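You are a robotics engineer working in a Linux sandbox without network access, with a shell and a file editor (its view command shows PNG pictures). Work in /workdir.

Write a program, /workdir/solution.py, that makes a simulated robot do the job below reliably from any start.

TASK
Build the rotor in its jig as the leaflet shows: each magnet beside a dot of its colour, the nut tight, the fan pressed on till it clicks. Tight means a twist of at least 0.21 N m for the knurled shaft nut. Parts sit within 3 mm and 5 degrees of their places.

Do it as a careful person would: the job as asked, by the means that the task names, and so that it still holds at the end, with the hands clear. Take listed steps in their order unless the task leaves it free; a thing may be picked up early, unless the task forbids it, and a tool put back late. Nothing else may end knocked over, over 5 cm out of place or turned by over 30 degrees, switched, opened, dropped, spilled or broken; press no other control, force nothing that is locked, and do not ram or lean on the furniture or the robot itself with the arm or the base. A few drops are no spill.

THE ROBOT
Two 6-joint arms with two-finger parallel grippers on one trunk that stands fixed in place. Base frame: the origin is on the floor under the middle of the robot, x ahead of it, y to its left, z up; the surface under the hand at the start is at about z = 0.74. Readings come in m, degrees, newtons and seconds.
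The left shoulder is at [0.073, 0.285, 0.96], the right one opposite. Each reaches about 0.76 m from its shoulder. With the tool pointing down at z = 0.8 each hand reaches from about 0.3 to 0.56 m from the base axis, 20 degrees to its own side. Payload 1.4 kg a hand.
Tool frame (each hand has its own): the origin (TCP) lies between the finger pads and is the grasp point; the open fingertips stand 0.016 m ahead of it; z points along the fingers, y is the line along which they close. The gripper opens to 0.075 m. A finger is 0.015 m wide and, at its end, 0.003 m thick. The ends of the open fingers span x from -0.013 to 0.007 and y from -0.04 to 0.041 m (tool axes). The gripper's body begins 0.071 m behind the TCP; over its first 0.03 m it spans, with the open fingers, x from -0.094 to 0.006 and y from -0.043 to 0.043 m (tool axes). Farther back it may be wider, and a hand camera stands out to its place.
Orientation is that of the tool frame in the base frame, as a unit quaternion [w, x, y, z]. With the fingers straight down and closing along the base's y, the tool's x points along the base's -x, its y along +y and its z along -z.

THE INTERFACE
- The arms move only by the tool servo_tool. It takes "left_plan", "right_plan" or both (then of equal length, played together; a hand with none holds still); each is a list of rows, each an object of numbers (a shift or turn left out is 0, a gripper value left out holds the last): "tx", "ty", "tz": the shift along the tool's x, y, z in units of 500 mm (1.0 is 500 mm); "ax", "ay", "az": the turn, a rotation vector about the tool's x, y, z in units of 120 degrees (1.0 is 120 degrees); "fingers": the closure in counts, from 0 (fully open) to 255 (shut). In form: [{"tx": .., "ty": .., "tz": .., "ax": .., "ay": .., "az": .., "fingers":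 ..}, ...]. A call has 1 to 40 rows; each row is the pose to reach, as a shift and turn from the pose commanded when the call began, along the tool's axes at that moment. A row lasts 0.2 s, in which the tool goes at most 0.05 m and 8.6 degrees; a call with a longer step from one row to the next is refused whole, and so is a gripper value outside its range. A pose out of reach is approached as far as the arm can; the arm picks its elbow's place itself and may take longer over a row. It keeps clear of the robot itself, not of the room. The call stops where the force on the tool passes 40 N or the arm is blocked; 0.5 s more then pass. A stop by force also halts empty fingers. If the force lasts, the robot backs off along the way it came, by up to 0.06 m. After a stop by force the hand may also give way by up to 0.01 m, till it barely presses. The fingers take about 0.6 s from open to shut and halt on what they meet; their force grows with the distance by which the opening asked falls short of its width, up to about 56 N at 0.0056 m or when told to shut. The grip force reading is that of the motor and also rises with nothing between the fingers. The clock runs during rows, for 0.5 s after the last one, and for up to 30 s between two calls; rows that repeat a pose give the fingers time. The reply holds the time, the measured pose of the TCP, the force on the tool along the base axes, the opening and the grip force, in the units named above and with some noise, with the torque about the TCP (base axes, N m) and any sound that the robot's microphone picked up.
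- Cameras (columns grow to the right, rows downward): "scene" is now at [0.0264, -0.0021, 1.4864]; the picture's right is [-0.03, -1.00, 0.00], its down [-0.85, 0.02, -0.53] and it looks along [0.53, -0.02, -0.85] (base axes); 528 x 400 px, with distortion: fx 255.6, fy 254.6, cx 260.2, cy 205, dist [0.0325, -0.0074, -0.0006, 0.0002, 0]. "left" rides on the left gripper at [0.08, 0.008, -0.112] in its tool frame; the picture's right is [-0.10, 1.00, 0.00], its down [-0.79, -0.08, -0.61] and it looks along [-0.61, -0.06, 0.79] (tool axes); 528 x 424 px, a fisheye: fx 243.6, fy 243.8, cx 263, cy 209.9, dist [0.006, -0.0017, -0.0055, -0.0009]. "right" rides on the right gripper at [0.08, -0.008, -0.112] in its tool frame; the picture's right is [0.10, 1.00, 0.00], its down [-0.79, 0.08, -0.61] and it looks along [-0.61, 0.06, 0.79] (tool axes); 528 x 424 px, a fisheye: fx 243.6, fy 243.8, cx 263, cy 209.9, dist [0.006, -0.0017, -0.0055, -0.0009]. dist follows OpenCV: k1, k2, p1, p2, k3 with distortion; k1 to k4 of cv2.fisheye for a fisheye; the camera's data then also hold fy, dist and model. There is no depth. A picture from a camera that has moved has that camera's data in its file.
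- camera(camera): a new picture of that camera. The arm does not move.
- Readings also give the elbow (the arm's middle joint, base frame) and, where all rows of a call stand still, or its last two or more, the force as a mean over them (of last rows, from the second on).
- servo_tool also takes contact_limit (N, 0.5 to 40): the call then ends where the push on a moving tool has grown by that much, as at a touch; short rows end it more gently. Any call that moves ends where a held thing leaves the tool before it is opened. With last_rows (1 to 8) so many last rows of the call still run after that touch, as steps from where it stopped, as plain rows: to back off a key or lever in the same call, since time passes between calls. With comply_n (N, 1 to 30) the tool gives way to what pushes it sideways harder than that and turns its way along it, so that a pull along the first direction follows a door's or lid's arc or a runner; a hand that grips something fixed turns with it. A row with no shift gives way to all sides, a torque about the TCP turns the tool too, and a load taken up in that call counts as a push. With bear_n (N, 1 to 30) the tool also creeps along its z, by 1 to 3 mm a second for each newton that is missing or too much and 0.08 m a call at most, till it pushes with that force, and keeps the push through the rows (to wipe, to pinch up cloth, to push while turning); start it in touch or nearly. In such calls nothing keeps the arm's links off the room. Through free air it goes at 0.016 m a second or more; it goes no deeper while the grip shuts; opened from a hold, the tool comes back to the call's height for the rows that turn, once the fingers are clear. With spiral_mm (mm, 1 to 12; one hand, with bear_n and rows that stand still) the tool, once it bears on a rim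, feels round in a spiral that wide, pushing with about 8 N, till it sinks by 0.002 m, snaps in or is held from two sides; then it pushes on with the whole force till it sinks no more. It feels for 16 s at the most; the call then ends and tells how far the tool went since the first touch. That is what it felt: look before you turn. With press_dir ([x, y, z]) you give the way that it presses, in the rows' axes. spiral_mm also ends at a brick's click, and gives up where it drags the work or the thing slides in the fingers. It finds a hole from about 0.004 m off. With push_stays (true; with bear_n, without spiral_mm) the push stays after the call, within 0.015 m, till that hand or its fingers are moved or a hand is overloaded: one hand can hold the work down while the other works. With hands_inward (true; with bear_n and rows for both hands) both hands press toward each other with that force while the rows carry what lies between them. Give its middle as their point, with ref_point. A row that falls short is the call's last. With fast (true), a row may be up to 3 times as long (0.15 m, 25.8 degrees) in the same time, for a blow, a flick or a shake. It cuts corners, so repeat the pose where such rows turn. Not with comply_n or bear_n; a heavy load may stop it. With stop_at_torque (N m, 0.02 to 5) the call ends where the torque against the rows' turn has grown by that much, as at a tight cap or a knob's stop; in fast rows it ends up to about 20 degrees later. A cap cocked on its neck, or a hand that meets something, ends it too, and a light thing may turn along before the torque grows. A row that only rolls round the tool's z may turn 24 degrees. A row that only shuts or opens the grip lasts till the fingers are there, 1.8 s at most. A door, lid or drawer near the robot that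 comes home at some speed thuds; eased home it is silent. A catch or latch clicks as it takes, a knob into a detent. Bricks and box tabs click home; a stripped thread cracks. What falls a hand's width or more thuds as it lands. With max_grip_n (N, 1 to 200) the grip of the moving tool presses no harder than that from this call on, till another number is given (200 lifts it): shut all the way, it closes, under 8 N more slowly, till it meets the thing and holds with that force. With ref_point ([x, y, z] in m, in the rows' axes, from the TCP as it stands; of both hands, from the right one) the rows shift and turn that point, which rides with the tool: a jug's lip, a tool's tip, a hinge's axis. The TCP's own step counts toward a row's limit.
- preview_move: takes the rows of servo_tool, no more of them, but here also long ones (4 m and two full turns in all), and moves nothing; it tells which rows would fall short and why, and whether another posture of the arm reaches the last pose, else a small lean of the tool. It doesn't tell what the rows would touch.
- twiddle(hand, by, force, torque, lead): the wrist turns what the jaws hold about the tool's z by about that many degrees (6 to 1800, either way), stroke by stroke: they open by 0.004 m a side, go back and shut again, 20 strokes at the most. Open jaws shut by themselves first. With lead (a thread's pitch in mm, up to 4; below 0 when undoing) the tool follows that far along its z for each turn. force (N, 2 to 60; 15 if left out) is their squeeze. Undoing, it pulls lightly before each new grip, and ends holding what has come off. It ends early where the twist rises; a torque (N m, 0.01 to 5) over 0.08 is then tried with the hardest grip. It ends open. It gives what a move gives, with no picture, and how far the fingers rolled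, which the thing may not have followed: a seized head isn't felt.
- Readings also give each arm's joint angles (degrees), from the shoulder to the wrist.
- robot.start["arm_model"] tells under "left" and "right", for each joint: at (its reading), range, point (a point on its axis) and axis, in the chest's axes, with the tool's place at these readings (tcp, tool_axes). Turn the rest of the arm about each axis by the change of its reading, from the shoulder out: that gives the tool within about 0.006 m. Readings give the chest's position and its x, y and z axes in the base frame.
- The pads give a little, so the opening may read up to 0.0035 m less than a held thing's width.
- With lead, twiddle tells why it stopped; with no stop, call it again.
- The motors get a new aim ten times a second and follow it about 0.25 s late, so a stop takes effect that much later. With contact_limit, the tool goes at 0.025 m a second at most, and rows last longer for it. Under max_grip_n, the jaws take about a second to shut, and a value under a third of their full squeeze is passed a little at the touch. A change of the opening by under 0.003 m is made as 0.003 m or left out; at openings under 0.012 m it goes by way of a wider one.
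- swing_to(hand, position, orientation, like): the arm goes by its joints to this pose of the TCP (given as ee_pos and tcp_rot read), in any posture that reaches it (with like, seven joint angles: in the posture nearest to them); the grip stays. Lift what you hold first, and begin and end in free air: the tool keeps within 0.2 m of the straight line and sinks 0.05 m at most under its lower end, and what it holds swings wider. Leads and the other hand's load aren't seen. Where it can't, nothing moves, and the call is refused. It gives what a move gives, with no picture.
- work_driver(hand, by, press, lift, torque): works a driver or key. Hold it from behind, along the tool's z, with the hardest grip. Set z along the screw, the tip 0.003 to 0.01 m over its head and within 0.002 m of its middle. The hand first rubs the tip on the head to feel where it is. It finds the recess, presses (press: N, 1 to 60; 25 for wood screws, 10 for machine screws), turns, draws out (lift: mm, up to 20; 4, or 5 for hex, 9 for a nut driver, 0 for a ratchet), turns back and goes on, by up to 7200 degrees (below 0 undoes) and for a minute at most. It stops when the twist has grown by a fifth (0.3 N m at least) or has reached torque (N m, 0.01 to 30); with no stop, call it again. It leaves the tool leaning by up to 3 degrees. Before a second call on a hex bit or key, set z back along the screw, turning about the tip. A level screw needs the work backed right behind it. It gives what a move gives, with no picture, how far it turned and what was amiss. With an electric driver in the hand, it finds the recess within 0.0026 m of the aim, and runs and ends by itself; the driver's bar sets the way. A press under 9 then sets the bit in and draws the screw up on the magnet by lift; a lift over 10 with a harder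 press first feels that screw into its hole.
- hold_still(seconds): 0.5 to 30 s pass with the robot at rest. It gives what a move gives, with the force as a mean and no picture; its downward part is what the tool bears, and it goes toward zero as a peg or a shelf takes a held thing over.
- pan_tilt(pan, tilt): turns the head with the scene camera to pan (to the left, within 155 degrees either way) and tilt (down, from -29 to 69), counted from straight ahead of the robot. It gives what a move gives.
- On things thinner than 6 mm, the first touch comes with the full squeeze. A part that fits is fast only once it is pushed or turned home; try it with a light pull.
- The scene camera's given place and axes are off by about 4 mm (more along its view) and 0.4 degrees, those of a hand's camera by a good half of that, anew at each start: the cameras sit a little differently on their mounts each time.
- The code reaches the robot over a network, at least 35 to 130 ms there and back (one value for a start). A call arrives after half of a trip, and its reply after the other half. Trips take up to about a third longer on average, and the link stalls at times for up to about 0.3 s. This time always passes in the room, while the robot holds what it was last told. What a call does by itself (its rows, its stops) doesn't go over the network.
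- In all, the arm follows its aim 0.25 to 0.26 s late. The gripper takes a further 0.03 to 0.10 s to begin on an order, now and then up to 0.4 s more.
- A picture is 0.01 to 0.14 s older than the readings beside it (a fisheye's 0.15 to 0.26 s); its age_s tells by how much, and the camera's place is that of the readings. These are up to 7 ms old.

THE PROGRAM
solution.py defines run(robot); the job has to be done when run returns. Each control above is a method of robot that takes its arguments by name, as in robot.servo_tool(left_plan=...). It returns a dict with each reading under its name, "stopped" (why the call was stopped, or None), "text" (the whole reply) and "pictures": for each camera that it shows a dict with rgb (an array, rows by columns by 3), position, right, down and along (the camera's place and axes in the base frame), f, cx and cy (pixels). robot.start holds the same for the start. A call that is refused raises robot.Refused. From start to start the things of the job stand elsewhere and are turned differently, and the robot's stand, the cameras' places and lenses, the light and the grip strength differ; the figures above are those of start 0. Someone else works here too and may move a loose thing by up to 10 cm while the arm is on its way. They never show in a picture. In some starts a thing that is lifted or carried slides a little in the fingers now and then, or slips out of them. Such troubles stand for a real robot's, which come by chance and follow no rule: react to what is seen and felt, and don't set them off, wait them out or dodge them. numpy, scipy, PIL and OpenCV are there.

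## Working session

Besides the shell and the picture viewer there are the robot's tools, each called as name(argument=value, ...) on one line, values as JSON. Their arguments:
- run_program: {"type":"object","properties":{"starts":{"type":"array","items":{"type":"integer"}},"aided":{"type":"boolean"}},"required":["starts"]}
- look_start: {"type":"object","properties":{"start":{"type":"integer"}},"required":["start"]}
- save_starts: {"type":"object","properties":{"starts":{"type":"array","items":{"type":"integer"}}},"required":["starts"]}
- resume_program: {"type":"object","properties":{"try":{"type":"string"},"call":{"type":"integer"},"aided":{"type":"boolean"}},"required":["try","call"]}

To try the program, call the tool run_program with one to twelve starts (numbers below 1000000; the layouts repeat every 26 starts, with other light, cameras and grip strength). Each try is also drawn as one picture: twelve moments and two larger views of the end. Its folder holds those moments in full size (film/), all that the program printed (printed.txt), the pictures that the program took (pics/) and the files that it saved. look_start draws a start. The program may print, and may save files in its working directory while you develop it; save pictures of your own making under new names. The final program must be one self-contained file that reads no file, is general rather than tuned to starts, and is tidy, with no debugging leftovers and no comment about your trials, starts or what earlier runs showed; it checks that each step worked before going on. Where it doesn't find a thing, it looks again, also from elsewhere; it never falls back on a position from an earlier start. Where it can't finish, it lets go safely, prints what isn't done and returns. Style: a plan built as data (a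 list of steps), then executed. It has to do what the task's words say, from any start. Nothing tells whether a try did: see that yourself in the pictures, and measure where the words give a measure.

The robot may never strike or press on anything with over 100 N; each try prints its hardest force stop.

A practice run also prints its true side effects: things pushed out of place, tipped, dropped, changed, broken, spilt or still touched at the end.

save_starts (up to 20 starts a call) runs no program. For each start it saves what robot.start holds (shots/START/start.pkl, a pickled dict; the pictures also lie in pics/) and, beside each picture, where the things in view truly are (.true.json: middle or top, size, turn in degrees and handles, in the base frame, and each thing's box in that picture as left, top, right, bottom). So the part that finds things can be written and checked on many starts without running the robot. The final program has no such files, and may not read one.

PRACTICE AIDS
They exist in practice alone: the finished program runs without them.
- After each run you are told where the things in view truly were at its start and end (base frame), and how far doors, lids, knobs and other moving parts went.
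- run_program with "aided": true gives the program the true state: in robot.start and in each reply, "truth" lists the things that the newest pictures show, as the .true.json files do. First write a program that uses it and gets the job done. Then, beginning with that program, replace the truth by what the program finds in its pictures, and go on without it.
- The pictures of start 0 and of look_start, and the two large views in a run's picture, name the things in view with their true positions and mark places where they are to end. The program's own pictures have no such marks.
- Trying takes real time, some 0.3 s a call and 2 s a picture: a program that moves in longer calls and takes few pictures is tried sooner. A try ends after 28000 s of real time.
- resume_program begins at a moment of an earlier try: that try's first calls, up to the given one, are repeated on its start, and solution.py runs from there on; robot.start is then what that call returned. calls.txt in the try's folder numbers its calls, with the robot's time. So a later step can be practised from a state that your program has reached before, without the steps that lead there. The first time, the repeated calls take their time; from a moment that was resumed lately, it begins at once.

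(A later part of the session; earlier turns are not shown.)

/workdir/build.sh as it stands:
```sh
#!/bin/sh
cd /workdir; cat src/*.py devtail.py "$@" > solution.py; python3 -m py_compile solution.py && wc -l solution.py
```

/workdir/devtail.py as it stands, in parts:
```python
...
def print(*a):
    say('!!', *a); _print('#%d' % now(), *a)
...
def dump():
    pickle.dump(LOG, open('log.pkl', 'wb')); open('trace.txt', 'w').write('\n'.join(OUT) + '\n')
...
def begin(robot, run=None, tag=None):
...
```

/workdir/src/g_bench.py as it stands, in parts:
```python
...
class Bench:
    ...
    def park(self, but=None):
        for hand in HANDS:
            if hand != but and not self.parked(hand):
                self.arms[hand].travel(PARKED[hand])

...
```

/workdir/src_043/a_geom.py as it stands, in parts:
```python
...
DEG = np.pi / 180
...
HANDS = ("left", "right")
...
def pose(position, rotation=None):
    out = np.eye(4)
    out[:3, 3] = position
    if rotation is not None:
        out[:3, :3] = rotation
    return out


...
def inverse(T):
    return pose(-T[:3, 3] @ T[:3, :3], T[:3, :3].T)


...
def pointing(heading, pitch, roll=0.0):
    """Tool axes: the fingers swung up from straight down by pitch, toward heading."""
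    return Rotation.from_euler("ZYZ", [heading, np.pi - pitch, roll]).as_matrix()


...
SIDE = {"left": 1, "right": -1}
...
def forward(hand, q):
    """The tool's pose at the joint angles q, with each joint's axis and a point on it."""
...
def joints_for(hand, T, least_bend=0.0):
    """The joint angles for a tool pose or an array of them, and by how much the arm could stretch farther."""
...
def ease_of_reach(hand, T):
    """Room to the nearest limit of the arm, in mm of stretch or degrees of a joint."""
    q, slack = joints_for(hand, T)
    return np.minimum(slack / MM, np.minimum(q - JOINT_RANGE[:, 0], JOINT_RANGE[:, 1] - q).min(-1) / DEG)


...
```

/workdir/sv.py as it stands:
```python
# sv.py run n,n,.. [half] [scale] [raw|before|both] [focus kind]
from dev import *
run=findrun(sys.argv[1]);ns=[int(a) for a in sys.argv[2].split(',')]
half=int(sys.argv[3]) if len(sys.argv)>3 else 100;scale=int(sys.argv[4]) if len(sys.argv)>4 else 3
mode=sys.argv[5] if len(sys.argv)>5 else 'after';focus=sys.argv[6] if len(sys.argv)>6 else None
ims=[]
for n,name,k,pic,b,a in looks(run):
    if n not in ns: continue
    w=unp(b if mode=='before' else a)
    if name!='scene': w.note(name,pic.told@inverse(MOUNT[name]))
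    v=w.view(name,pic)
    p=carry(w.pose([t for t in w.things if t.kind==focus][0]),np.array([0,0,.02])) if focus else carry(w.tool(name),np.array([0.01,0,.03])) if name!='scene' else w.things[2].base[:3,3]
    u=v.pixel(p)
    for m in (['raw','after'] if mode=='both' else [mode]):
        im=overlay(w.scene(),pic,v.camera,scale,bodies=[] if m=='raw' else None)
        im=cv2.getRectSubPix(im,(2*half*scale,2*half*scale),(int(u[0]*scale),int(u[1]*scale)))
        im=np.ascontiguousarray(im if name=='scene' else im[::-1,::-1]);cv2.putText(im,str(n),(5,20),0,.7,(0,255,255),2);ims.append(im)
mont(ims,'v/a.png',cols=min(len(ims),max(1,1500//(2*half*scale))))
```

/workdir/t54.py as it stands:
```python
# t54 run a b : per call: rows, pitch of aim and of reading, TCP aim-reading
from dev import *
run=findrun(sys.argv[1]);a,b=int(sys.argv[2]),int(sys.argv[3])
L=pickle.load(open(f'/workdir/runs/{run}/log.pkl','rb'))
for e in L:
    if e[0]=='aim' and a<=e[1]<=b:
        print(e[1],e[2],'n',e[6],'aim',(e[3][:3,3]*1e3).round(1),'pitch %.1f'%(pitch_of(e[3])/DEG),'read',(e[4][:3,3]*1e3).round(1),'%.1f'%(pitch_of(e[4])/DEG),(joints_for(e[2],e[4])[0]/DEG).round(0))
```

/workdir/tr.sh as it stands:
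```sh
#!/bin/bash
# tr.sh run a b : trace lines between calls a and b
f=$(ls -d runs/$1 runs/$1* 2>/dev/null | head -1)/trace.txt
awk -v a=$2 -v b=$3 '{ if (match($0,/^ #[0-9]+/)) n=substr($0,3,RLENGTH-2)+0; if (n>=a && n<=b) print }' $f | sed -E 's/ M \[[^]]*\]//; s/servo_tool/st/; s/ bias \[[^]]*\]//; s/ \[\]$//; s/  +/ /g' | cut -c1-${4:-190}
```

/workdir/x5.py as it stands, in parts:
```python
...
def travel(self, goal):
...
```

```bash
cd /workdir && for s in 4 6 13 19; do echo "=== $s"; ./tr.sh 045_start$s 36 150 130 | grep -vE " settle |^rests|^spot|^located| 200 F .* g 0\.[0-9]" | sed -E 's/look (.) \[[^]]*\]/\1/; s/ (ho|ji|st|co|ri|nu|fa)[0-9]+//g; s/st . 200 F \[[^]]*\]//' | awk '{ if ($0 ~ /^ #/) printf "%s;", $0; else print "\n" $0 }' | grep -v '^$' | head -24; done
```

```text
=== 4
 #36  w 0.0 g 39.3;
!! set the shaft into the jig: the shaft slipped out of the fingers
 #43 l sh16; #45 l sh2; #47 l sh65; #49 l sh52;
examined shaft True (642.8 133.0 35.6) tilt 41.7,-36.6 yaw 139.7 TRUE (682 97 -27) tilt 106 yaw 188
way shaft 53.7 left cost 23.4 w12 pitch 154 via (351.1 -68.9 35.9) tilt 38.9,38.9 yaw -135.0
 #53 l sh92; #55 l sh94; #62 l sh82; #63  w 10.4 g 51.3;
attached shaft (642.5 133.7 36.3) tilt 42.2,-35.6 yaw 139.4 TRUE (674 99 -32) tilt 106 yaw 157
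 #69 l sh97 held shaft [-2. -1.9 -0.6 0.5 -0.5 -0. ]; #71 l sh100 held shaft [-0.4 -0.1 0. 0. 0. -0.1]; #80 l sh98 held shaft [-0.1 -0.2 -0.4 0.2 -0.2 0. ]; #82 l sh99 held shaft [-0.1 -0.1 -0.1 0. -0. 0. ]; #87 l sh100 held shaft [-0.1 -0.1 -0.2 0.1 -0.1 0. ];
 feel 2.9 (0, 0, 0) -> [ 0.5 -1.1 1.5] F [0.3, -0.5, -0.9] TRUE (388 -33 -31) tilt 106 yaw 241
 #93 l sh46; #95 l sh58; #97 l sh51;
examined shaft True (355.0 -69.5 35.9) tilt 38.3,39.6 yaw -134.1 TRUE (390 -32 -32) tilt 106 yaw 241
way shaft 12.4 left cost 12.4 w12 pitch 73 via (607.4 239.4 -0.0) tilt -0.1,-0.0 yaw -0.5
 #101 l sh56; #103 l sh27;
!! set the shaft into the jig: the shaft isn't where it was
 #109 l sh2; #111 l sh48; #113 l sh61; #115 l sh53;
examined shaft True (355.0 -69.5 35.9) tilt 38.3,39.5 yaw -134.1 TRUE (390 -32 -32) tilt 106 yaw 241
way shaft 20.4 left cost 20.4 w12 pitch 73 via (607.6 239.5 -0.0) tilt -0.1,-0.0 yaw -0.4
 #119 l sh57; #121 l sh36; #123 l sh32;
!! set the shaft into the jig: the shaft isn't where it was
 #129 l sh5; #131 l sh51; #133 l sh54; #135 l sh49;
examined shaft True (355.1 -69.4 35.9) tilt 38.4,39.5 yaw -134.2 TRUE (390 -32 -32) tilt 106 yaw 241
way shaft 25.0 right cost 0.5 w12 pitch 131 via (390.0 -85.0 35.9) tilt 0.0,55.1 yaw -90.0
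 #141 r sh69; #143 r sh74; #145 r sh80; #146  w 13.0 g 50.4;
!! set the shaft into the jig: the grip missed the shaft
=== 6
 #40 l sh6; #42 l sh5; #44 l sh54; #46 l sh8; #48 l sh25;
examined shaft False (373.9 22.3 42.1) tilt 49.0,18.3 yaw -152.0 TRUE (385 21 -23) tilt 106 yaw 37
 #54 l sh11; #56 l sh62; #58 l sh46;
examined shaft True (431.5 53.9 37.1) tilt -44.0,-32.5 yaw 36.4 TRUE (385 21 -23) tilt 106 yaw 37
way shaft 21.2 left cost 21.2 w12 pitch 71 via (659.4 190.0 -0.0) tilt -0.1,0.0 yaw -0.2
 #61 l sh53; #63 l sh25;
!! set the shaft into the jig: the shaft isn't where it was
 #68 l sh4; #70 l sh47; #72 l sh64; #74 l sh46;
examined shaft True (431.8 53.7 37.3) tilt -44.1,-32.3 yaw 36.3 TRUE (385 21 -23) tilt 106 yaw 37
way shaft 28.2 left cost 28.2 w12 pitch 71 via (659.6 189.7 -0.0) tilt -0.1,0.0 yaw -0.4
 #77 l sh50; #79 l sh35; #82 l sh40; #83  w 12.9 g 51.2;
!! set the shaft into the jig: the grip missed the shaft
 #88 l sh4; #90 l sh50; #92 l sh62; #94 l sh45;
examined shaft True (432.8 53.0 37.2) tilt -43.7,-32.9 yaw 37.1 TRUE (387 20 -24) tilt 106 yaw 38
way shaft 32.6 right cost 12.6 w12 pitch 56 via (420.0 -270.0 0.0) tilt 0.0,0.0 yaw 0.0
 #100 r sh43; #102 r sh35; #105 r sh32;
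!! set the shaft into the jig: the shaft isn't where it was
 #110 r sh6; #112 r sh65; #114 r sh65; #116 r sh61;
examined shaft True (432.9 51.2 38.1) tilt -43.8,-32.5 yaw 36.8 TRUE (387 20 -24) tilt 106 yaw 38
way shaft 40.7 right cost 20.7 w12 pitch 58 via (420.0 -270.0 0.0) tilt 0.0,0.0 yaw 0.0
 #120 r sh46; #122 r sh32;
!! set the shaft into the jig: the shaft isn't where it was
 #127 r sh6; #129 r sh71; #131 r sh65; #133 r sh67;
examined shaft True (433.1 51.4 37.0) tilt -43.7,-32.5 yaw 35.8 TRUE (387 20 -24) tilt 106 yaw 38
=== 13
 #37 l sh50; #39 l sh68; #42 l sh60; #43 st l 45 F [-4.6, 2.5, -0.1] w 10.7 g 50.4;
attached shaft (657.8 -73.0 0.3) tilt -0.2,0.1 yaw -172.3 TRUE (657 -81 0) tilt 0 yaw 187
DROP shaft (616.6 43.4 6.7) tilt 10.8,4.1 yaw -122.8
 #47  w 0.0 g 38.6;
!! set the shaft into the jig: the shaft slipped out of the fingers
 #54 l sh18; #56 l sh5; #58 l sh35; #60 l sh22; #62 l sh33;
examined shaft False (687.4 121.8 35.9) tilt -5.7,-54.8 yaw 84.1 TRUE (703 93 -28) tilt 106 yaw 216
 #66 l sh55; #68 l sh54; #70 l sh63;
examined shaft True (658.5 68.3 37.0) tilt 42.2,35.0 yaw -135.4 TRUE (703 93 -28) tilt 106 yaw 216
way shaft inf none via (601.0 149.1 -0.1) tilt -0.1,0.0 yaw 0.5
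 #71  w 0.0 g 34.2; #73 l sh30;
!! set the shaft into the jig: the shaft isn't where it was
 #80 l sh4; #82 l sh54; #84 l sh43; #86 l sh59;
examined shaft True (657.9 68.6 36.5) tilt 42.7,34.4 yaw -137.5 TRUE (703 93 -28) tilt 106 yaw 216
way shaft inf none via (600.8 149.2 -0.0) tilt -0.1,0.0 yaw 0.6
 #87  w 0.0 g 38.9; #89 l sh51; #91 l sh41; #95 l sh32;
!! set the shaft into the jig: the shaft isn't where it was
 #102 l sh8; #104 l sh64; #106 l sh48; #108 l sh66;
examined shaft True (658.7 67.7 35.9) tilt 41.7,36.0 yaw -139.2 TRUE (703 93 -28) tilt 106 yaw 216
way shaft inf none via (600.4 148.8 -0.1) tilt -0.2,-0.0 yaw 0.7
 #109  w 0.0 g 34.1; #111 l sh65; #113 l sh100; #115 l sh96; #116 bear 3.0 F [1.7, -1.0, 5.5] tip [742.9 177.9 0.4]; #117 bear 6.0 F [-1.1, 0.2, 4.1] tip [742.2 179.6 -1. ]; #118 bear 6 F [5.8, 3.2, 4.2] tip [718.4 150.9 -0.2]; #119 bear 0.0 F [-2.2, 1.9, 1.8] tip [719. 153.3 1.1]; #124 l sh70; #126 l sh47; #128 l sh72;
examined shaft True (658.4 67.7 35.9) tilt 41.9,35.7 yaw -139.5 TRUE (703 93 -28) tilt 106 yaw 216
way shaft inf none via (600.3 148.6 -0.1) tilt -0.2,-0.1 yaw 0.8
 #129  w 0.0 g 35.8; #131 l sh23;
=== 19
 #39  w 0.0 g 46.3;
!! set the shaft into the jig: the shaft slipped out of the fingers
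 #44 l sh17; #46 l sh0; #48 l sh49; #50 l sh60;
examined shaft True (495.3 290.2 35.9) tilt 50.5,-22.0 yaw 156.5 TRUE (544 262 -32) tilt 106 yaw -10
way shaft 43.7 left cost 5.8 w12 pitch 121 via (405.8 6.9 35.9) tilt 14.3,53.2 yaw -105.0
 #53 l sh38; #55 l sh45; #57 l sh45; #58  w 12.7 g 60.1;
!! set the shaft into the jig: the grip missed the shaft
 #63 l sh7; #65 l sh61; #67 l sh58; #69 l sh63;
examined shaft True (501.7 300.7 35.9) tilt 46.9,-28.8 yaw 148.5 TRUE (547 269 -31) tilt 106 yaw -2
way shaft 47.4 left cost 1.6 w12 pitch 144 via (420.0 205.0 35.9) tilt -0.0,-55.1 yaw 90.0
 #72 l sh84; #74 l sh95; #77 l sh100; #78  w 12.7 g 60.4;
!! set the shaft into the jig: the grip missed the shaft
 #83 l sh8; #85 l sh55; #87 l sh64; #89 l sh57;
examined shaft True (501.8 301.7 35.9) tilt 46.2,-30.0 yaw 147.0 TRUE (547 268 -31) tilt 106 yaw -3
way shaft 50.3 left cost 12.7 w12 pitch 116 via (405.8 -23.1 35.9) tilt 14.3,53.2 yaw -105.0
 #92 l sh44; #94 l sh33; #96 l sh30;
!! set the shaft into the jig: the shaft isn't where it was
 #101 l sh8; #103 l sh61; #105 l sh59; #107 l sh62;
examined shaft True (501.7 301.7 35.9) tilt 46.2,-30.0 yaw 146.9 TRUE (547 268 -31) tilt 106 yaw -3
way shaft 53.3 left cost 7.5 w12 pitch 156 via (420.0 205.0 35.9) tilt -0.0,-55.1 yaw 90.0
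 #110 l sh93; #112 l sh4;
!! set the shaft into the jig: the shaft isn't where it was
 #117 l sh4; #119 l sh62; #121 l sh63; #123 l sh60;
examined shaft True (494.9 295.6 35.9) tilt 46.7,-29.2 yaw 147.9 TRUE (540 262 -32) tilt 106 yaw -16
```

```bash
cd /workdir && sed -n 60,143p src/d_find.py; cat src/b_vision.py
```

```text
    def render(self, scene, window):
        """The colours, less the bench's, and the owners that a scene would give in a window."""
        rays = self.rays[window]
        _, colour, owner = cast(scene, self.eye, rays.reshape(-1, 3))
        return (PALETTE - PALETTE[0])[colour].reshape(rays.shape), owner.reshape(rays.shape[:2])

    def blank(self, scene):
        """Paint over what is already explained."""
        hidden = self.render(scene, np.s_[:, :])[1] >= 0
        self.colours[(cv2.dilate(hidden.astype(np.uint8), np.ones((3, 3))) > 0) | ~self.bench] = 0

    def keep(self, colour):
        """Paint over all but what has the hue of a colour."""
        own, heed = PALETTE[COLOUR_INDEX[colour]] - PALETTE[0], HEED[COLOUR_INDEX[colour]] * [0, 1, 1]
        alike = np.linalg.norm((self.colours - own) * heed, axis=-1, keepdims=True) < 0.45 * np.linalg.norm(own * heed)
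        self.colours = alike * own.astype(np.float32)

    def leaflet(self):
        """The leaflet's pose, from the lower edge of the largest bright patch."""
        bright = (self.bench & (self.colours[..., 0] > 0.45)).astype(np.uint8)
        _, labels, stats, _ = cv2.connectedComponentsWithStats(bright)
        sheet = labels == 1 + stats[1:, cv2.CC_STAT_AREA].argmax()
        columns = np.flatnonzero(sheet.any(0))
        x, y = self.ground[len(sheet) - 1 - sheet[::-1, columns].argmax(0), columns].T
        slope, start = siegelslopes(x, y)
        ends = y[np.abs(start + slope * y - x) < 10 * MM]
        middle = (ends.min() + ends.max()) / 2
        return upright(start + slope * middle, middle, TABLE, -np.arctan(slope))

    def patches(self):
        """Middle and half size, in pixels, of each patch that isn't of the bench's colour."""
        odd = self.bench & (np.linalg.norm(cv2.blur(self.colours, (2, 2)) * [0.7, 1, 0.7], axis=-1) > 0.33)
        joined = cv2.morphologyEx(odd.astype(np.uint8), cv2.MORPH_CLOSE, np.ones((3, 3)))
        _, _, stats, _ = cv2.connectedComponentsWithStats(joined)
        return [(s[:2] + s[2:4] // 2, s[2:4] // 2) for s in stats[1:] if s[4] >= 12]

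    def match(self, shapes, T, reach):
        """Slide the looks of a body over the picture; gives the best fit."""
        rows, columns = self.window(shapes, T, 3)
        template, owner = self.render([(shapes, T)], (rows, columns))
        if not (owner >= 0).any():
            return Fit(0.0, T, shapes)
        template = cv2.GaussianBlur(template, (0, 0), 0.8)
        mask = cv2.dilate((owner >= 0).astype(np.float32), np.ones((5, 5)))
        padded = np.pad(self.colours, ((reach[1],) * 2, (reach[0],) * 2, (0, 0)))
        area = padded[rows.start:, columns.start:][:len(mask) + 2 * reach[1], :mask.shape[1] + 2 * reach[0]]
        own = (template ** 2).sum()
        energy = cv2.matchTemplate((area ** 2).sum(-1), mask, cv2.TM_CCORR)
        likeness = 2 * cv2.matchTemplate(area, template, cv2.TM_CCORR) / (own + energy)
        _, best, _, at = cv2.minMaxLoc(likeness)
        middle = carry(T, shapes[0].middle)
        ray = self.picture.directions(self.pixel(middle) + at - reach)[0] @ self.camera[:3, :3].T
        return Fit(best, shifted(T, np.r_[self.level(ray, middle[2]) - middle[:2], 0]), shapes)

    def find(self, looks):
        """The best fit of each of several kinds of thing, given with their looks; no two are in the same place."""
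        kinds, places, fits = list(looks), [], []
        for (u, v), half in self.patches():
            for kind in kinds:
                fit = max((self.match(look.shapes, upright(*self.ground[v, u], TABLE, yaw) @ look.lie, half + 6)
                           for look in looks[kind] for yaw in look.yaws), key=lambda fit: fit.likeness)
                at = self.pixel(carry(fit.pose, fit.shapes[0].middle))
                place = next((i for i, other in enumerate(places) if np.linalg.norm(at - other) < 7), len(places))
                places[place:place + 1] = [at]
                fits.append((kind, place, fit))
        table = {(kind, place): fit for kind, place, fit in sorted(fits, key=lambda entry: entry[2].likeness)}
        worth = [[table.get((kind, place), NO_FIT).likeness for place in range(len(places) + len(kinds))] for kind in kinds]
        return {kind: table.get((kind, place), NO_FIT) for kind, place in zip(kinds, linear_sum_assignment(worth, True)[1])}

    def choose(self, scenes, window):
        """For each of several scenes, how badly it explains the pixels on which they differ."""
        looks = np.array([cv2.GaussianBlur(self.render(scene, window)[0], (0, 0), 0.7) for scene in scenes])
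        differ = looks.std(0).sum(-1) > 0.02
        error = self.colours[window][differ] - looks[:, differ]
        error -= np.median(error, axis=(0, 1))
        return np.minimum((error ** 2).sum(-1), 1.5).sum(1)

    def sample(self, points):
        return self.picture.sample(((points - self.eye) @ self.camera[:3, :3])[None], self.colours)[0]

    def tints(self, points):
        """How much redder and how much bluer than the bench each point looks."""
        return self.sample(points)[:, 1:] * [1, -1]


# ---------------------------------------------------------------- pictures

def features(rgb):
    """Log brightness and two log colour ratios, whose steps don't depend on gain or cast."""
    mix = np.float32([[0.25, 1, 0.4], [0.35, -1, 0.4], [0.15, 0, -0.8]])
    return np.log(np.asarray(rgb, np.float32) + 14) @ mix


PALETTE = features(list(COLOURS.values()))
HEED = np.array([{"red": (0.15, 1, 0.5), "blue": (0.15, 0.25, 1)}.get(name, (1, 1, 1)) for name in COLOURS])
GAMMA = 1.9


class Picture:
    def __init__(self, data):
        self.rgb = np.asarray(data["rgb"], np.float32)
        self.f, self.scale = data["f"], np.array([data["f"], data.get("fy", data["f"])])
        self.centre, self.dist = np.array([data["cx"], data["cy"]]), np.array(data["dist"], float)
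        self.fisheye = data["model"] == "fisheye"
        axes = np.array([data["right"], data["down"], data["along"]], float).T
        self.told = pose(data["position"], Rotation.from_matrix(axes).as_matrix())

    def pixels(self, v):
        """Where directions, given in the camera's axes, fall in the picture."""
        k, x, y, z = self.dist, v[..., 0], v[..., 1], v[..., 2]
        if self.fisheye:
            r = np.hypot(x, y) + 1e-12
            t = np.arctan2(r, z)
            t2 = np.minimum(t * t, 1.5)
            s = t * (1 + t2 * (k[0] + t2 * (k[1] + t2 * (k[2] + t2 * k[3])))) / r
            x, y = x * s, y * s
        else:
            x, y = x / np.maximum(z, 1e-3), y / np.maximum(z, 1e-3)
            r2 = np.minimum(x * x + y * y, 3.0)
            s = 1 + r2 * (k[0] + r2 * (k[1] + r2 * k[4]))
            x, y = (x * s + 2 * k[2] * x * y + k[3] * (r2 + 2 * x * x),
                    y * s + k[2] * (r2 + 2 * y * y) + 2 * k[3] * x * y)
        return np.stack([x, y], -1) * self.scale + self.centre

    def directions(self, uv):
        n = (np.asarray(uv, float).reshape(-1, 1, 2) - self.centre) / self.scale
        undo = cv2.fisheye.undistortPoints if self.fisheye else cv2.undistortPoints
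        n = undo(n, np.eye(3), self.dist)[:, 0]
        return unit(np.c_[n, np.ones(len(n))])

    def holds(self, uv):
        inside = ((uv > 4) & (uv < np.array(self.rgb.shape[1::-1]) - 5)).all(-1)
        return inside & (np.linalg.norm(uv - self.centre, axis=-1) < (1.03 * self.f if self.fisheye else np.inf))

    def sample(self, v, image=None):
        uv = self.pixels(v).astype(np.float32)
        return cv2.remap(self.rgb if image is None else image, uv[..., 0], uv[..., 1], cv2.INTER_LINEAR,
                         borderMode=cv2.BORDER_REPLICATE)


def cast(scene, eye, rays):
    """Depth, colour and owner of what each ray meets in a scene of (shapes, pose) bodies."""
    depth, colour, owner = np.full(len(rays), np.inf), np.zeros(len(rays), int), np.full(len(rays), -1)
    for k, (shapes, T) in enumerate(scene):
        o, d = (eye - T[:3, 3]) @ T[:3, :3], rays @ T[:3, :3]
        for shape in shapes:
            to = shape.middle - o
            near = np.flatnonzero(to @ to - (d @ to) ** 2 < shape.bound ** 2)
            if len(near):
                t, c = shape.hit(o, d[near], T[2, :3])
                first = t < depth[near]
                depth[near[first]], colour[near[first]], owner[near[first]] = t[first], c[first], k
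    return depth, colour, owner


class Outline:
    """Points on the edges that a camera should see, with the colour step expected across each."""

    def __init__(self, scene, picture, camera, bodies, spacing=3.5):
        self.picture, self.camera, eye = picture, camera, camera[:3, 3]
        found = [np.zeros((0, 7))]
        for k in bodies:
            shapes, T = scene[k]
            local = (eye - T[:3, 3]) @ T[:3, :3]
            step = np.linalg.norm(local - shapes[0].middle) * spacing / picture.f
            e = np.vstack([shape.edges(local, step) for shape in shapes
                           if shape.outline and (not shape.paint or abs(unit(local - shape.middle)[2]) > 0.22)])
            found.append(np.c_[carry(T, e[:, :3]), e[:, 3:] @ T[:3, :3].T, np.full(len(e), k)])
        e = np.vstack(found)
        e = e[picture.holds(picture.pixels((e[:, :3] - eye) @ camera[:3, :3]))]
        distance = np.linalg.norm(e[:, :3] - eye, axis=1)
        ray = (e[:, :3] - eye) / distance[:, None]
        normal = unit(np.cross(ray, e[:, 3:6]))
        beside = [unit(ray + s * normal / picture.f) for s in (-1, 0, 1)]
        depth, colour, owner = (a.reshape(3, -1) for a in cast(scene, eye, np.vstack(beside)))
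        step = PALETTE[colour[2]] - PALETTE[colour[0]]
        heed = np.minimum(HEED[colour[0]], HEED[colour[2]])
        shown = (depth[1] > distance - 1.2 * MM) & (depth.min(0) > distance - 12 * MM)
        shaded = (e[:, 2] < TABLE + 1.5 * MM) & (heed[:, 0] == 1)
        keep = shown & ~shaded & (np.linalg.norm(step * heed, axis=1) > 0.2)
        heed[:, 0] = np.minimum(heed[:, 0], np.clip(2.2 - 3 * np.linalg.norm(step[:, 1:], axis=1), 0.2, 1))
        self.point, self.body, self.step, self.heed = e[keep, :3], e[keep, 6].astype(int), step[keep], heed[keep]
        self.ray, self.normal, self.distance = ray[keep], normal[keep], distance[keep]
        self.outward = (owner[0, keep] == self.body) * 1.0 - (owner[2, keep] == self.body)

    def likeness(self, change):
        """How well rows of colour changes resemble each point's expected step; where hues differ, shade hardly counts."""
        step, change = self.step * self.heed, change * self.heed[:, None]
        size = np.linalg.norm(step, axis=1)[:, None]
        way = (step / size)[:, None]
        along = (change * way).sum(-1)
        return np.clip((along - 0.7 * np.linalg.norm(change - along[..., None] * way, axis=-1)) / size, 0, None)

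    def measure(self, reach):
        """For each point the offset in pixels to the best edge within reach, and that edge's quality."""
        s = np.arange(-reach - 2, reach + 2.01, 0.5)
        rays = self.ray[:, None] + self.normal[:, None] * (s / self.picture.f)[:, None]
        rgb = self.picture.sample(rays @ self.camera[:3, :3])
        F = features(rgb)
        like = self.likeness(F[:, 4:] - F[:, :-4])
        peak = (like[:, 1:-1] >= like[:, :-2]) & (like[:, 1:-1] > like[:, 2:])
        merit = peak * np.minimum(like[:, 1:-1], 0.6) * np.exp(-0.5 * (s[3:-3] / reach) ** 2)
        row, at = np.arange(len(rgb))[:, None], merit.argmax(1)[:, None] + 3
        light = rgb ** GAMMA
        level = (light * unit(light[row, at + 3] - light[row, at - 3])).sum(-1)
        slope, window = np.gradient(level, axis=1), np.arange(-2, 3)
        at = np.clip(at - 2 + slope[row, at + window].argmax(1)[:, None], 2, len(s) - 3)
        weight = np.maximum(slope[row, at + window] - 0.3 * slope[row, at], 0) + 1e-6
        return (weight * s[at + window]).sum(1) / weight.sum(1), merit.max(1)

    def scores(self, moves, blur):
        """The mean likeness of the outline after each of several rigid moves in the room."""
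        image = cv2.GaussianBlur(features(self.picture.rgb), (0, 0), blur)
        across = self.normal * (self.distance * (0.4 + 1.1 * blur) / self.picture.f)[:, None]
        out = []
        for chunk in np.array_split(moves, len(moves) // 500 + 1):
            M = inverse(self.camera) @ chunk
            a, b = (self.picture.sample(np.tensordot(p, M[:, :3, :3], (1, 2)) + M[:, :3, 3], image)
                    for p in (self.point - across, self.point + across))
            out.append(np.minimum(self.likeness(b - a), 0.4).mean(0))
        return np.concatenate(out) / 0.4

    def lever(self, centre):
        """Pixels by which the points move across their edges per step of a body turning about centre."""
        return np.c_[self.normal, np.cross(self.point - centre, self.normal)] * (self.picture.f / self.distance)[:, None]
```

```bash
cd /workdir && python3 sv.py 045_start4 101,103,123 120 2 both shaft && cp v/a.png v/b.png && python3 sv.py 045_start19 55,94,112 120 2 both shaft
```

```text
(no output)
```

View /workdir/v/b.png

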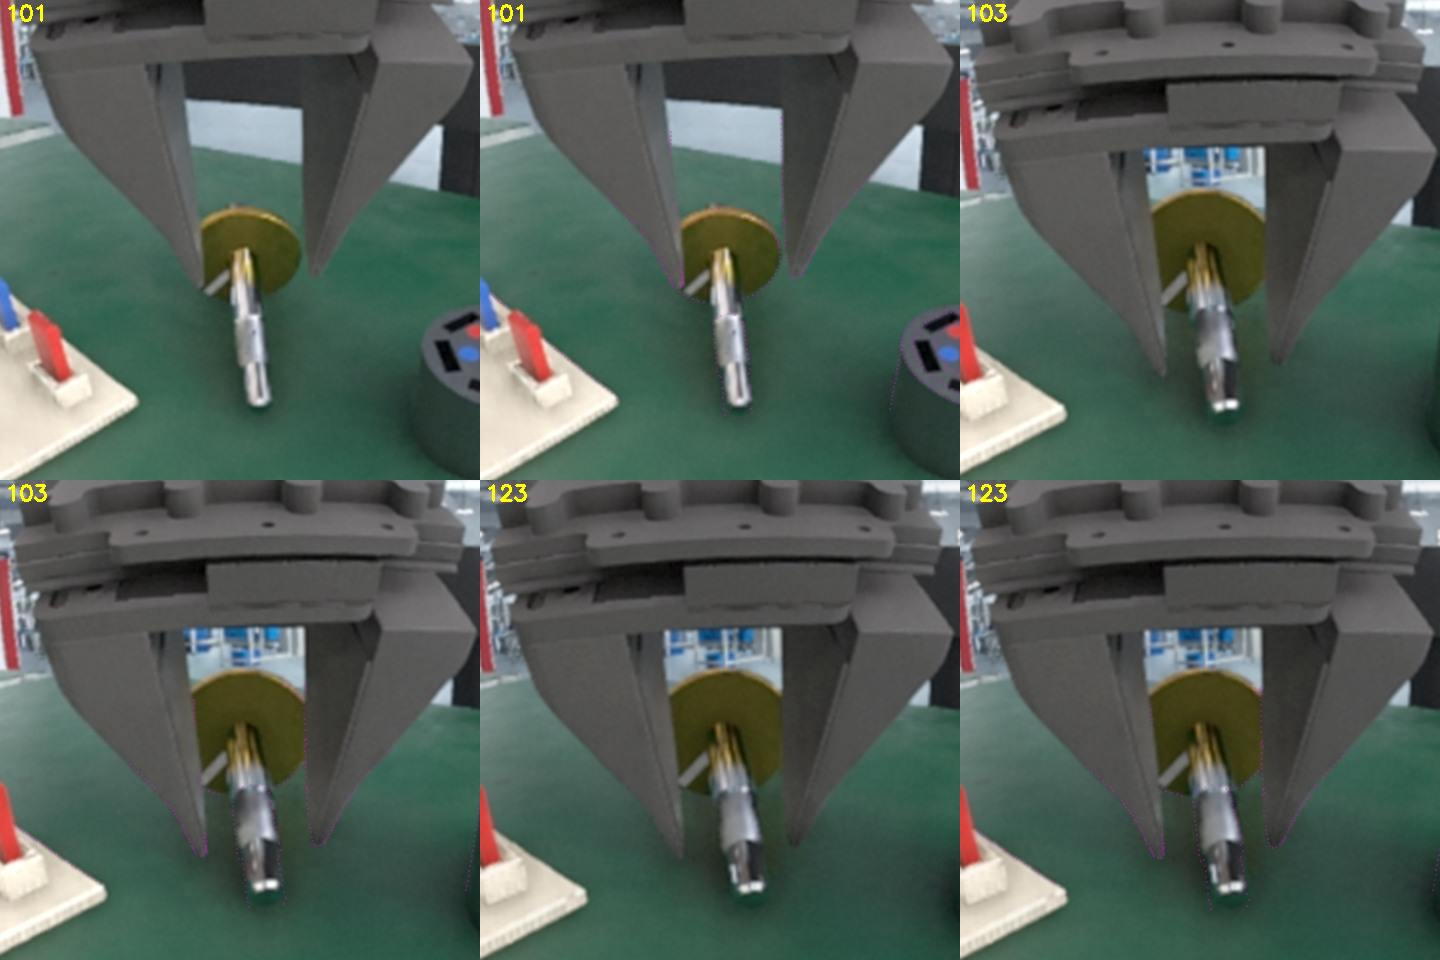

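View /workdir/v/a.png

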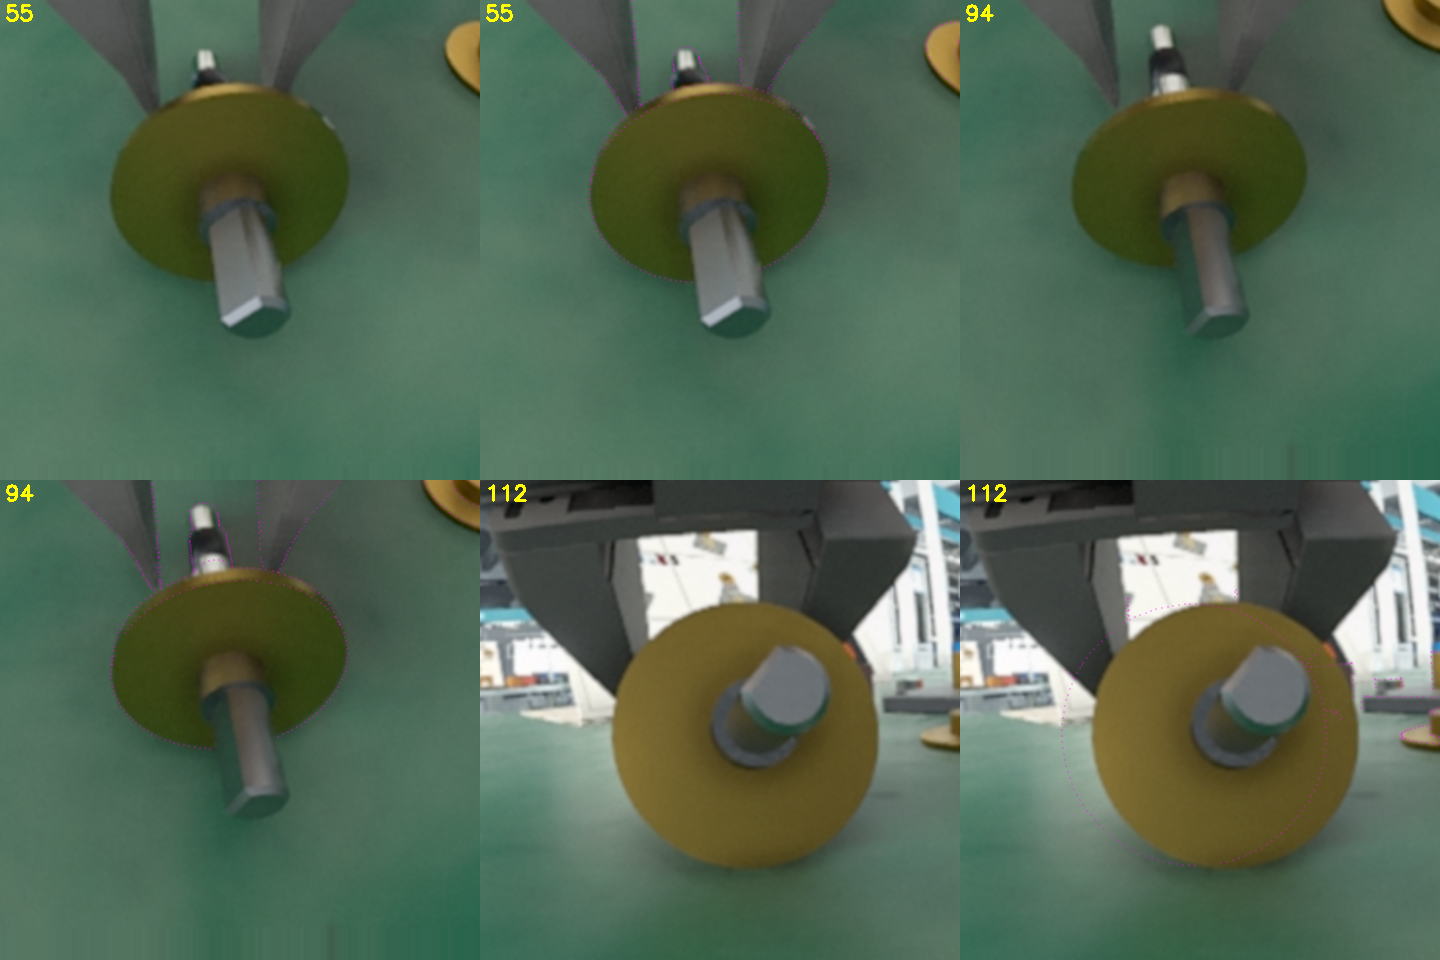

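```bash
cd /workdir && for d in runs/03[3-9]_* runs/04[0-3]_*; do [ -f $d/trace.txt ] && echo $d carries $(grep -c "^attached" $d/trace.txt) slips $(grep -E "^!!.*slipped" $d/trace.txt | sed -E 's/.*: the (\w+) slipped.*/\1/' | tr '\n' ' '); done; for s in 0 2; do echo == $s; ./tr.sh 045_start$s 40 165 330 | grep -E "out of reach|^way|examined|^!!" | sed -E 's/F \[.*g [0-9.]+//' | head -12; done; python3 t54.py 045_start2 55 64
```

```text
runs/033_start1 carries 4 slips
runs/033_start18 carries 8 slips red
runs/033_start19 carries 5 slips
runs/033_start3 carries 3 slips core
runs/033_start4 carries 4 slips
runs/033_start9 carries 3 slips
runs/035_start0 carries 0 slips
runs/036_start1 carries 7 slips
runs/036_start10 carries 11 slips
runs/036_start11 carries 12 slips
runs/036_start18 carries 6 slips blue
runs/036_start19 carries 12 slips
runs/036_start2 carries 13 slips
runs/036_start4 carries 11 slips
runs/036_start5 carries 12 slips ring
runs/036_start6 carries 14 slips nut
runs/036_start7 carries 7 slips
runs/036_start8 carries 12 slips
runs/036_start9 carries 13 slips nut nut
runs/037_start1 carries 10 slips
runs/037_start11 carries 11 slips
runs/037_start12 carries 11 slips
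runs/037_start13 carries 12 slips
runs/037_start14 carries 11 slips
runs/037_start15 carries 11 slips
runs/037_start18 carries 11 slips
runs/037_start2 carries 11 slips blue ring
runs/037_start3 carries 12 slips
runs/037_start6 carries 11 slips
runs/037_start7 carries 6 slips
runs/037_start9 carries 12 slips ring
runs/038_start1 carries 0 slips
runs/038_start13 carries 1 slips
runs/038_start9 carries 0 slips
runs/039_start3 carries 2 slips !! core the core slipped out of the fingers
runs/039_start5 carries 4 slips
runs/040_start5 carries 15 slips core nut fan
runs/041_start2 carries 4 slips
runs/042_start2 carries 4 slips ring
runs/043_start1 carries 11 slips
runs/043_start16 carries 0 slips
runs/043_start17 carries 11 slips
runs/043_start20 carries 12 slips
runs/043_start21 carries 11 slips
runs/043_start22 carries 2 slips
runs/043_start23 carries 21 slips core core core core
runs/043_start24 carries 16 slips blue red ring
runs/043_start25 carries 14 slips ring ring ring ring ring
runs/043_start26 carries 12 slips core
runs/043_start35 carries 11 slips
runs/043_start7 carries 11 slips
== 0
!! set the shaft into the jig: the shaft slipped out of the fingers
examined shaft False (372.1 94.6 35.9) tilt 47.7,-27.5 yaw 150.0 TRUE (380 82 -30) tilt 106 yaw 4
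examined shaft True (436.2 73.6 35.9) tilt -54.9,4.5 yaw -4.7 TRUE (380 82 -30) tilt 106 yaw 4
way shaft inf none via (609.1 34.0 -0.1) tilt -0.0,0.1 yaw -0.6
!! set the shaft into the jig: the shaft isn't where it was
examined shaft True (436.5 74.0 35.9) tilt -54.9,4.6 yaw -4.8 TRUE (380 82 -30) tilt 106 yaw 4
way shaft inf none via (609.3 34.2 -0.1) tilt -0.1,0.1 yaw -0.7
examined shaft False (396.3 24.2 35.9) tilt 16.4,52.6 yaw -107.4 TRUE (380 82 -30) tilt 106 yaw 4
examined shaft True (436.3 74.3 35.9) tilt -54.9,4.9 yaw -5.1 TRUE (380 82 -30) tilt 106 yaw 4
way shaft inf none via (609.0 34.3 -0.1) tilt -0.1,0.1 yaw -0.9
!! set the shaft into the jig: the shaft isn't where it was
examined shaft True (435.9 73.9 35.9) tilt -54.9,4.8 yaw -5.0 TRUE (380 82 -30) tilt 106 yaw 4
== 2
examined shaft False (388.7 99.5 35.9) tilt -0.0,-55.1 yaw 90.0 TRUE (362 66 -24) tilt 106 yaw 22
examined shaft True (415.4 81.7 35.9) tilt -52.1,-17.9 yaw 19.0 TRUE (362 66 -24) tilt 106 yaw 22
way shaft 6.2 left cost 6.2 w12 pitch 58 via (609.3 235.6 0.0) tilt -0.1,-0.0 yaw -0.3
 #61 st l  ["left hand out of reach, approached as far as the arm can: row 6 (row 6: the arm would meet the robot's body; short by 0.014 m and 4.0 degrees)"]
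!! set the shaft into the jig: the arm can't go there
!! letting go: swing_to was refused: it found no way there; nothing moved
 #64 st l  ["left hand out of reach, approached as far as the arm can: row 1 (row 1: the arm would meet the robot's body; short by 0.009 m and 1.0 degrees)"]
!! letting go: the arm can't go there
!! letting go: swing_to was refused: it found no way there; nothing moved
 #67 st l  ["left hand out of reach, approached as far as the arm can: row 1 (row 1: the arm would meet the robot's body; short by 0.009 m and 0.0 degrees)"]
!! letting go: the arm can't go there
!! take the hands clear: swing_to was refused: it found no way there; nothing moved
56 left n 6 aim [391.4  34.7 901. ] pitch 13.9 read [393.2  34.7 898.9] 13.6 [-38.  34.  78.  58.  99.  37.]
58 left n 12 aim [422.3  79.9 902.2] pitch 13.5 read [421.6  79.7 901.1] 13.0 [-31.  34.  78.  58.  82. -32.]
60 left n 1 aim [422.3  79.9 902.2] pitch 13.5 read [421.5  79.5 901.3] 13.2 [-31.  34.  78.  58.  82. -33.]
62 left n 1 aim [316.3  48.6 808.7] pitch 42.3 read [317.2  48.  808.4] 42.5 [-57.  27. 117.  27.  48. -69.]
63 left n 1 aim [317.2  48.  808.4] pitch 42.5 read [316.7  48.1 808. ] 42.6 [-57.  27. 118.  27.  48. -69.]
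```

```bash
cd /workdir && cat > x6.py <<'E'

def run(robot):
    try:
        job = begin(robot); job.park(); rnd = np.random.default_rng(1); res = []
        for hand in HANDS:
            job.park(); arm = job.arms[hand]
            arm.travel(pose([0.45, 0.25 * SIDE[hand], 0.95], pointing(0, 20 * DEG)))
            for i in range(500 if hand == 'left' else 150):
                while True:
                    T = pose([rnd.uniform(.15, .45), SIDE[hand] * rnd.uniform(-.25, .5), rnd.uniform(.75, .95)], pointing(rnd.uniform(-2.2, 2.2), rnd.uniform(5, 70) * DEG, rnd.choice([0, 0, 0, 1, -1])))
                    if ease_of_reach(hand, T) > 4: break
                q0, q1 = joints_for(hand, arm.aim)[0], joints_for(hand, T)[0]
                qs = [q0 + (q1 - q0) * s for s in np.linspace(0, 1, 31)[1:]]
                rows = []
                for q in qs:
                    step = inverse(arm.aim) @ forward(hand, q)[0]
                    v = np.r_[step[:3, 3] / 0.5, Rotation.from_matrix(step[:3, :3]).as_rotvec() / (120 * DEG)]
                    rows.append(dict(zip(("tx", "ty", "tz", "ax", "ay", "az"), v.tolist())))
                try: text = robot.preview_move(**{hand + '_plan': rows})['text']
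                except robot.Refused as r: text = 'REFUSED ' + str(r)
                res.append((hand, qs, text))
        pickle.dump(res, open('prev.pkl', 'wb'))
        for r in res[:6]: print(r[2][:500])
    except Exception: print(traceback.format_exc())
    dump()
E
./build.sh x6.py
```

```text
1990 solution.py
```

run_program(starts=[0])

```text
start 0: the program ran to its end; ended at 60 s after 657 calls; force stops 0; side effects: none; picture: runs/046_start0/film.png
truly, at the start (base frame, m): collared shaft middle [0.423, 0.203, 0.797], turned -64.0 degrees; slotted core middle [0.344, 0.042, 0.756], turned -101.0 degrees; brass end ring middle [0.614, -0.154, 0.747], turned -115.0 degrees; red magnet middle [0.402, -0.17, 0.761], turned -71.0 degrees; blue magnet middle [0.417, -0.215, 0.761], turned -71.0 degrees; red magnet middle [0.432, -0.259, 0.761], turned -71.0 degrees; blue magnet middle [0.447, -0.155, 0.761], turned -71.0 degrees; red magnet middle [0.462, -0.199, 0.761], turned -71.0 degrees; blue magnet middle [0.477, -0.244, 0.761], turned -71.0 degrees; knurled shaft nut middle [0.589, -0.225, 0.746], turned 67.0 degrees; cooling fan middle [0.665, -0.308, 0.747], turned -167.0 degrees; magnet holder middle [0.439, -0.207, 0.747], turned -71.0 degrees; shaft holder middle [0.605, 0.04, 0.754], turned -90.0 degrees
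truly, at the end (base frame, m): collared shaft middle [0.423, 0.203, 0.797], turned -64.0 degrees; slotted core middle [0.344, 0.042, 0.756], turned -101.0 degrees; brass end ring middle [0.614, -0.154, 0.747], turned -115.0 degrees; red magnet middle [0.402, -0.17, 0.761], turned -71.0 degrees; blue magnet middle [0.417, -0.215, 0.761], turned -71.0 degrees; red magnet middle [0.432, -0.259, 0.761], turned -71.0 degrees; blue magnet middle [0.447, -0.155, 0.761], turned -71.0 degrees; red magnet middle [0.462, -0.199, 0.761], turned -71.0 degrees; blue magnet middle [0.477, -0.244, 0.761], turned -71.0 degrees; knurled shaft nut middle [0.589, -0.225, 0.746], turned 67.0 degrees; cooling fan middle [0.665, -0.308, 0.747], turned -167.0 degrees; magnet holder middle [0.439, -0.207, 0.747], turned -71.0 degrees; shaft holder middle [0.605, 0.04, 0.754], turned -90.0 degrees
#7 every row is in reach
#7 every row is in reach
#7 every row is in reach
#7 every row is in reach
#7 every row is in reach
#7 left hand would fall short: row 29, 30 (row 29: the arm would meet the robot's body; short by 0.013 m and 2.0 degrees; no clear posture reaches the last pose from here; it does with the tool turned by [-9.0, 10.0, 7.0] degrees about the base axes)
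```

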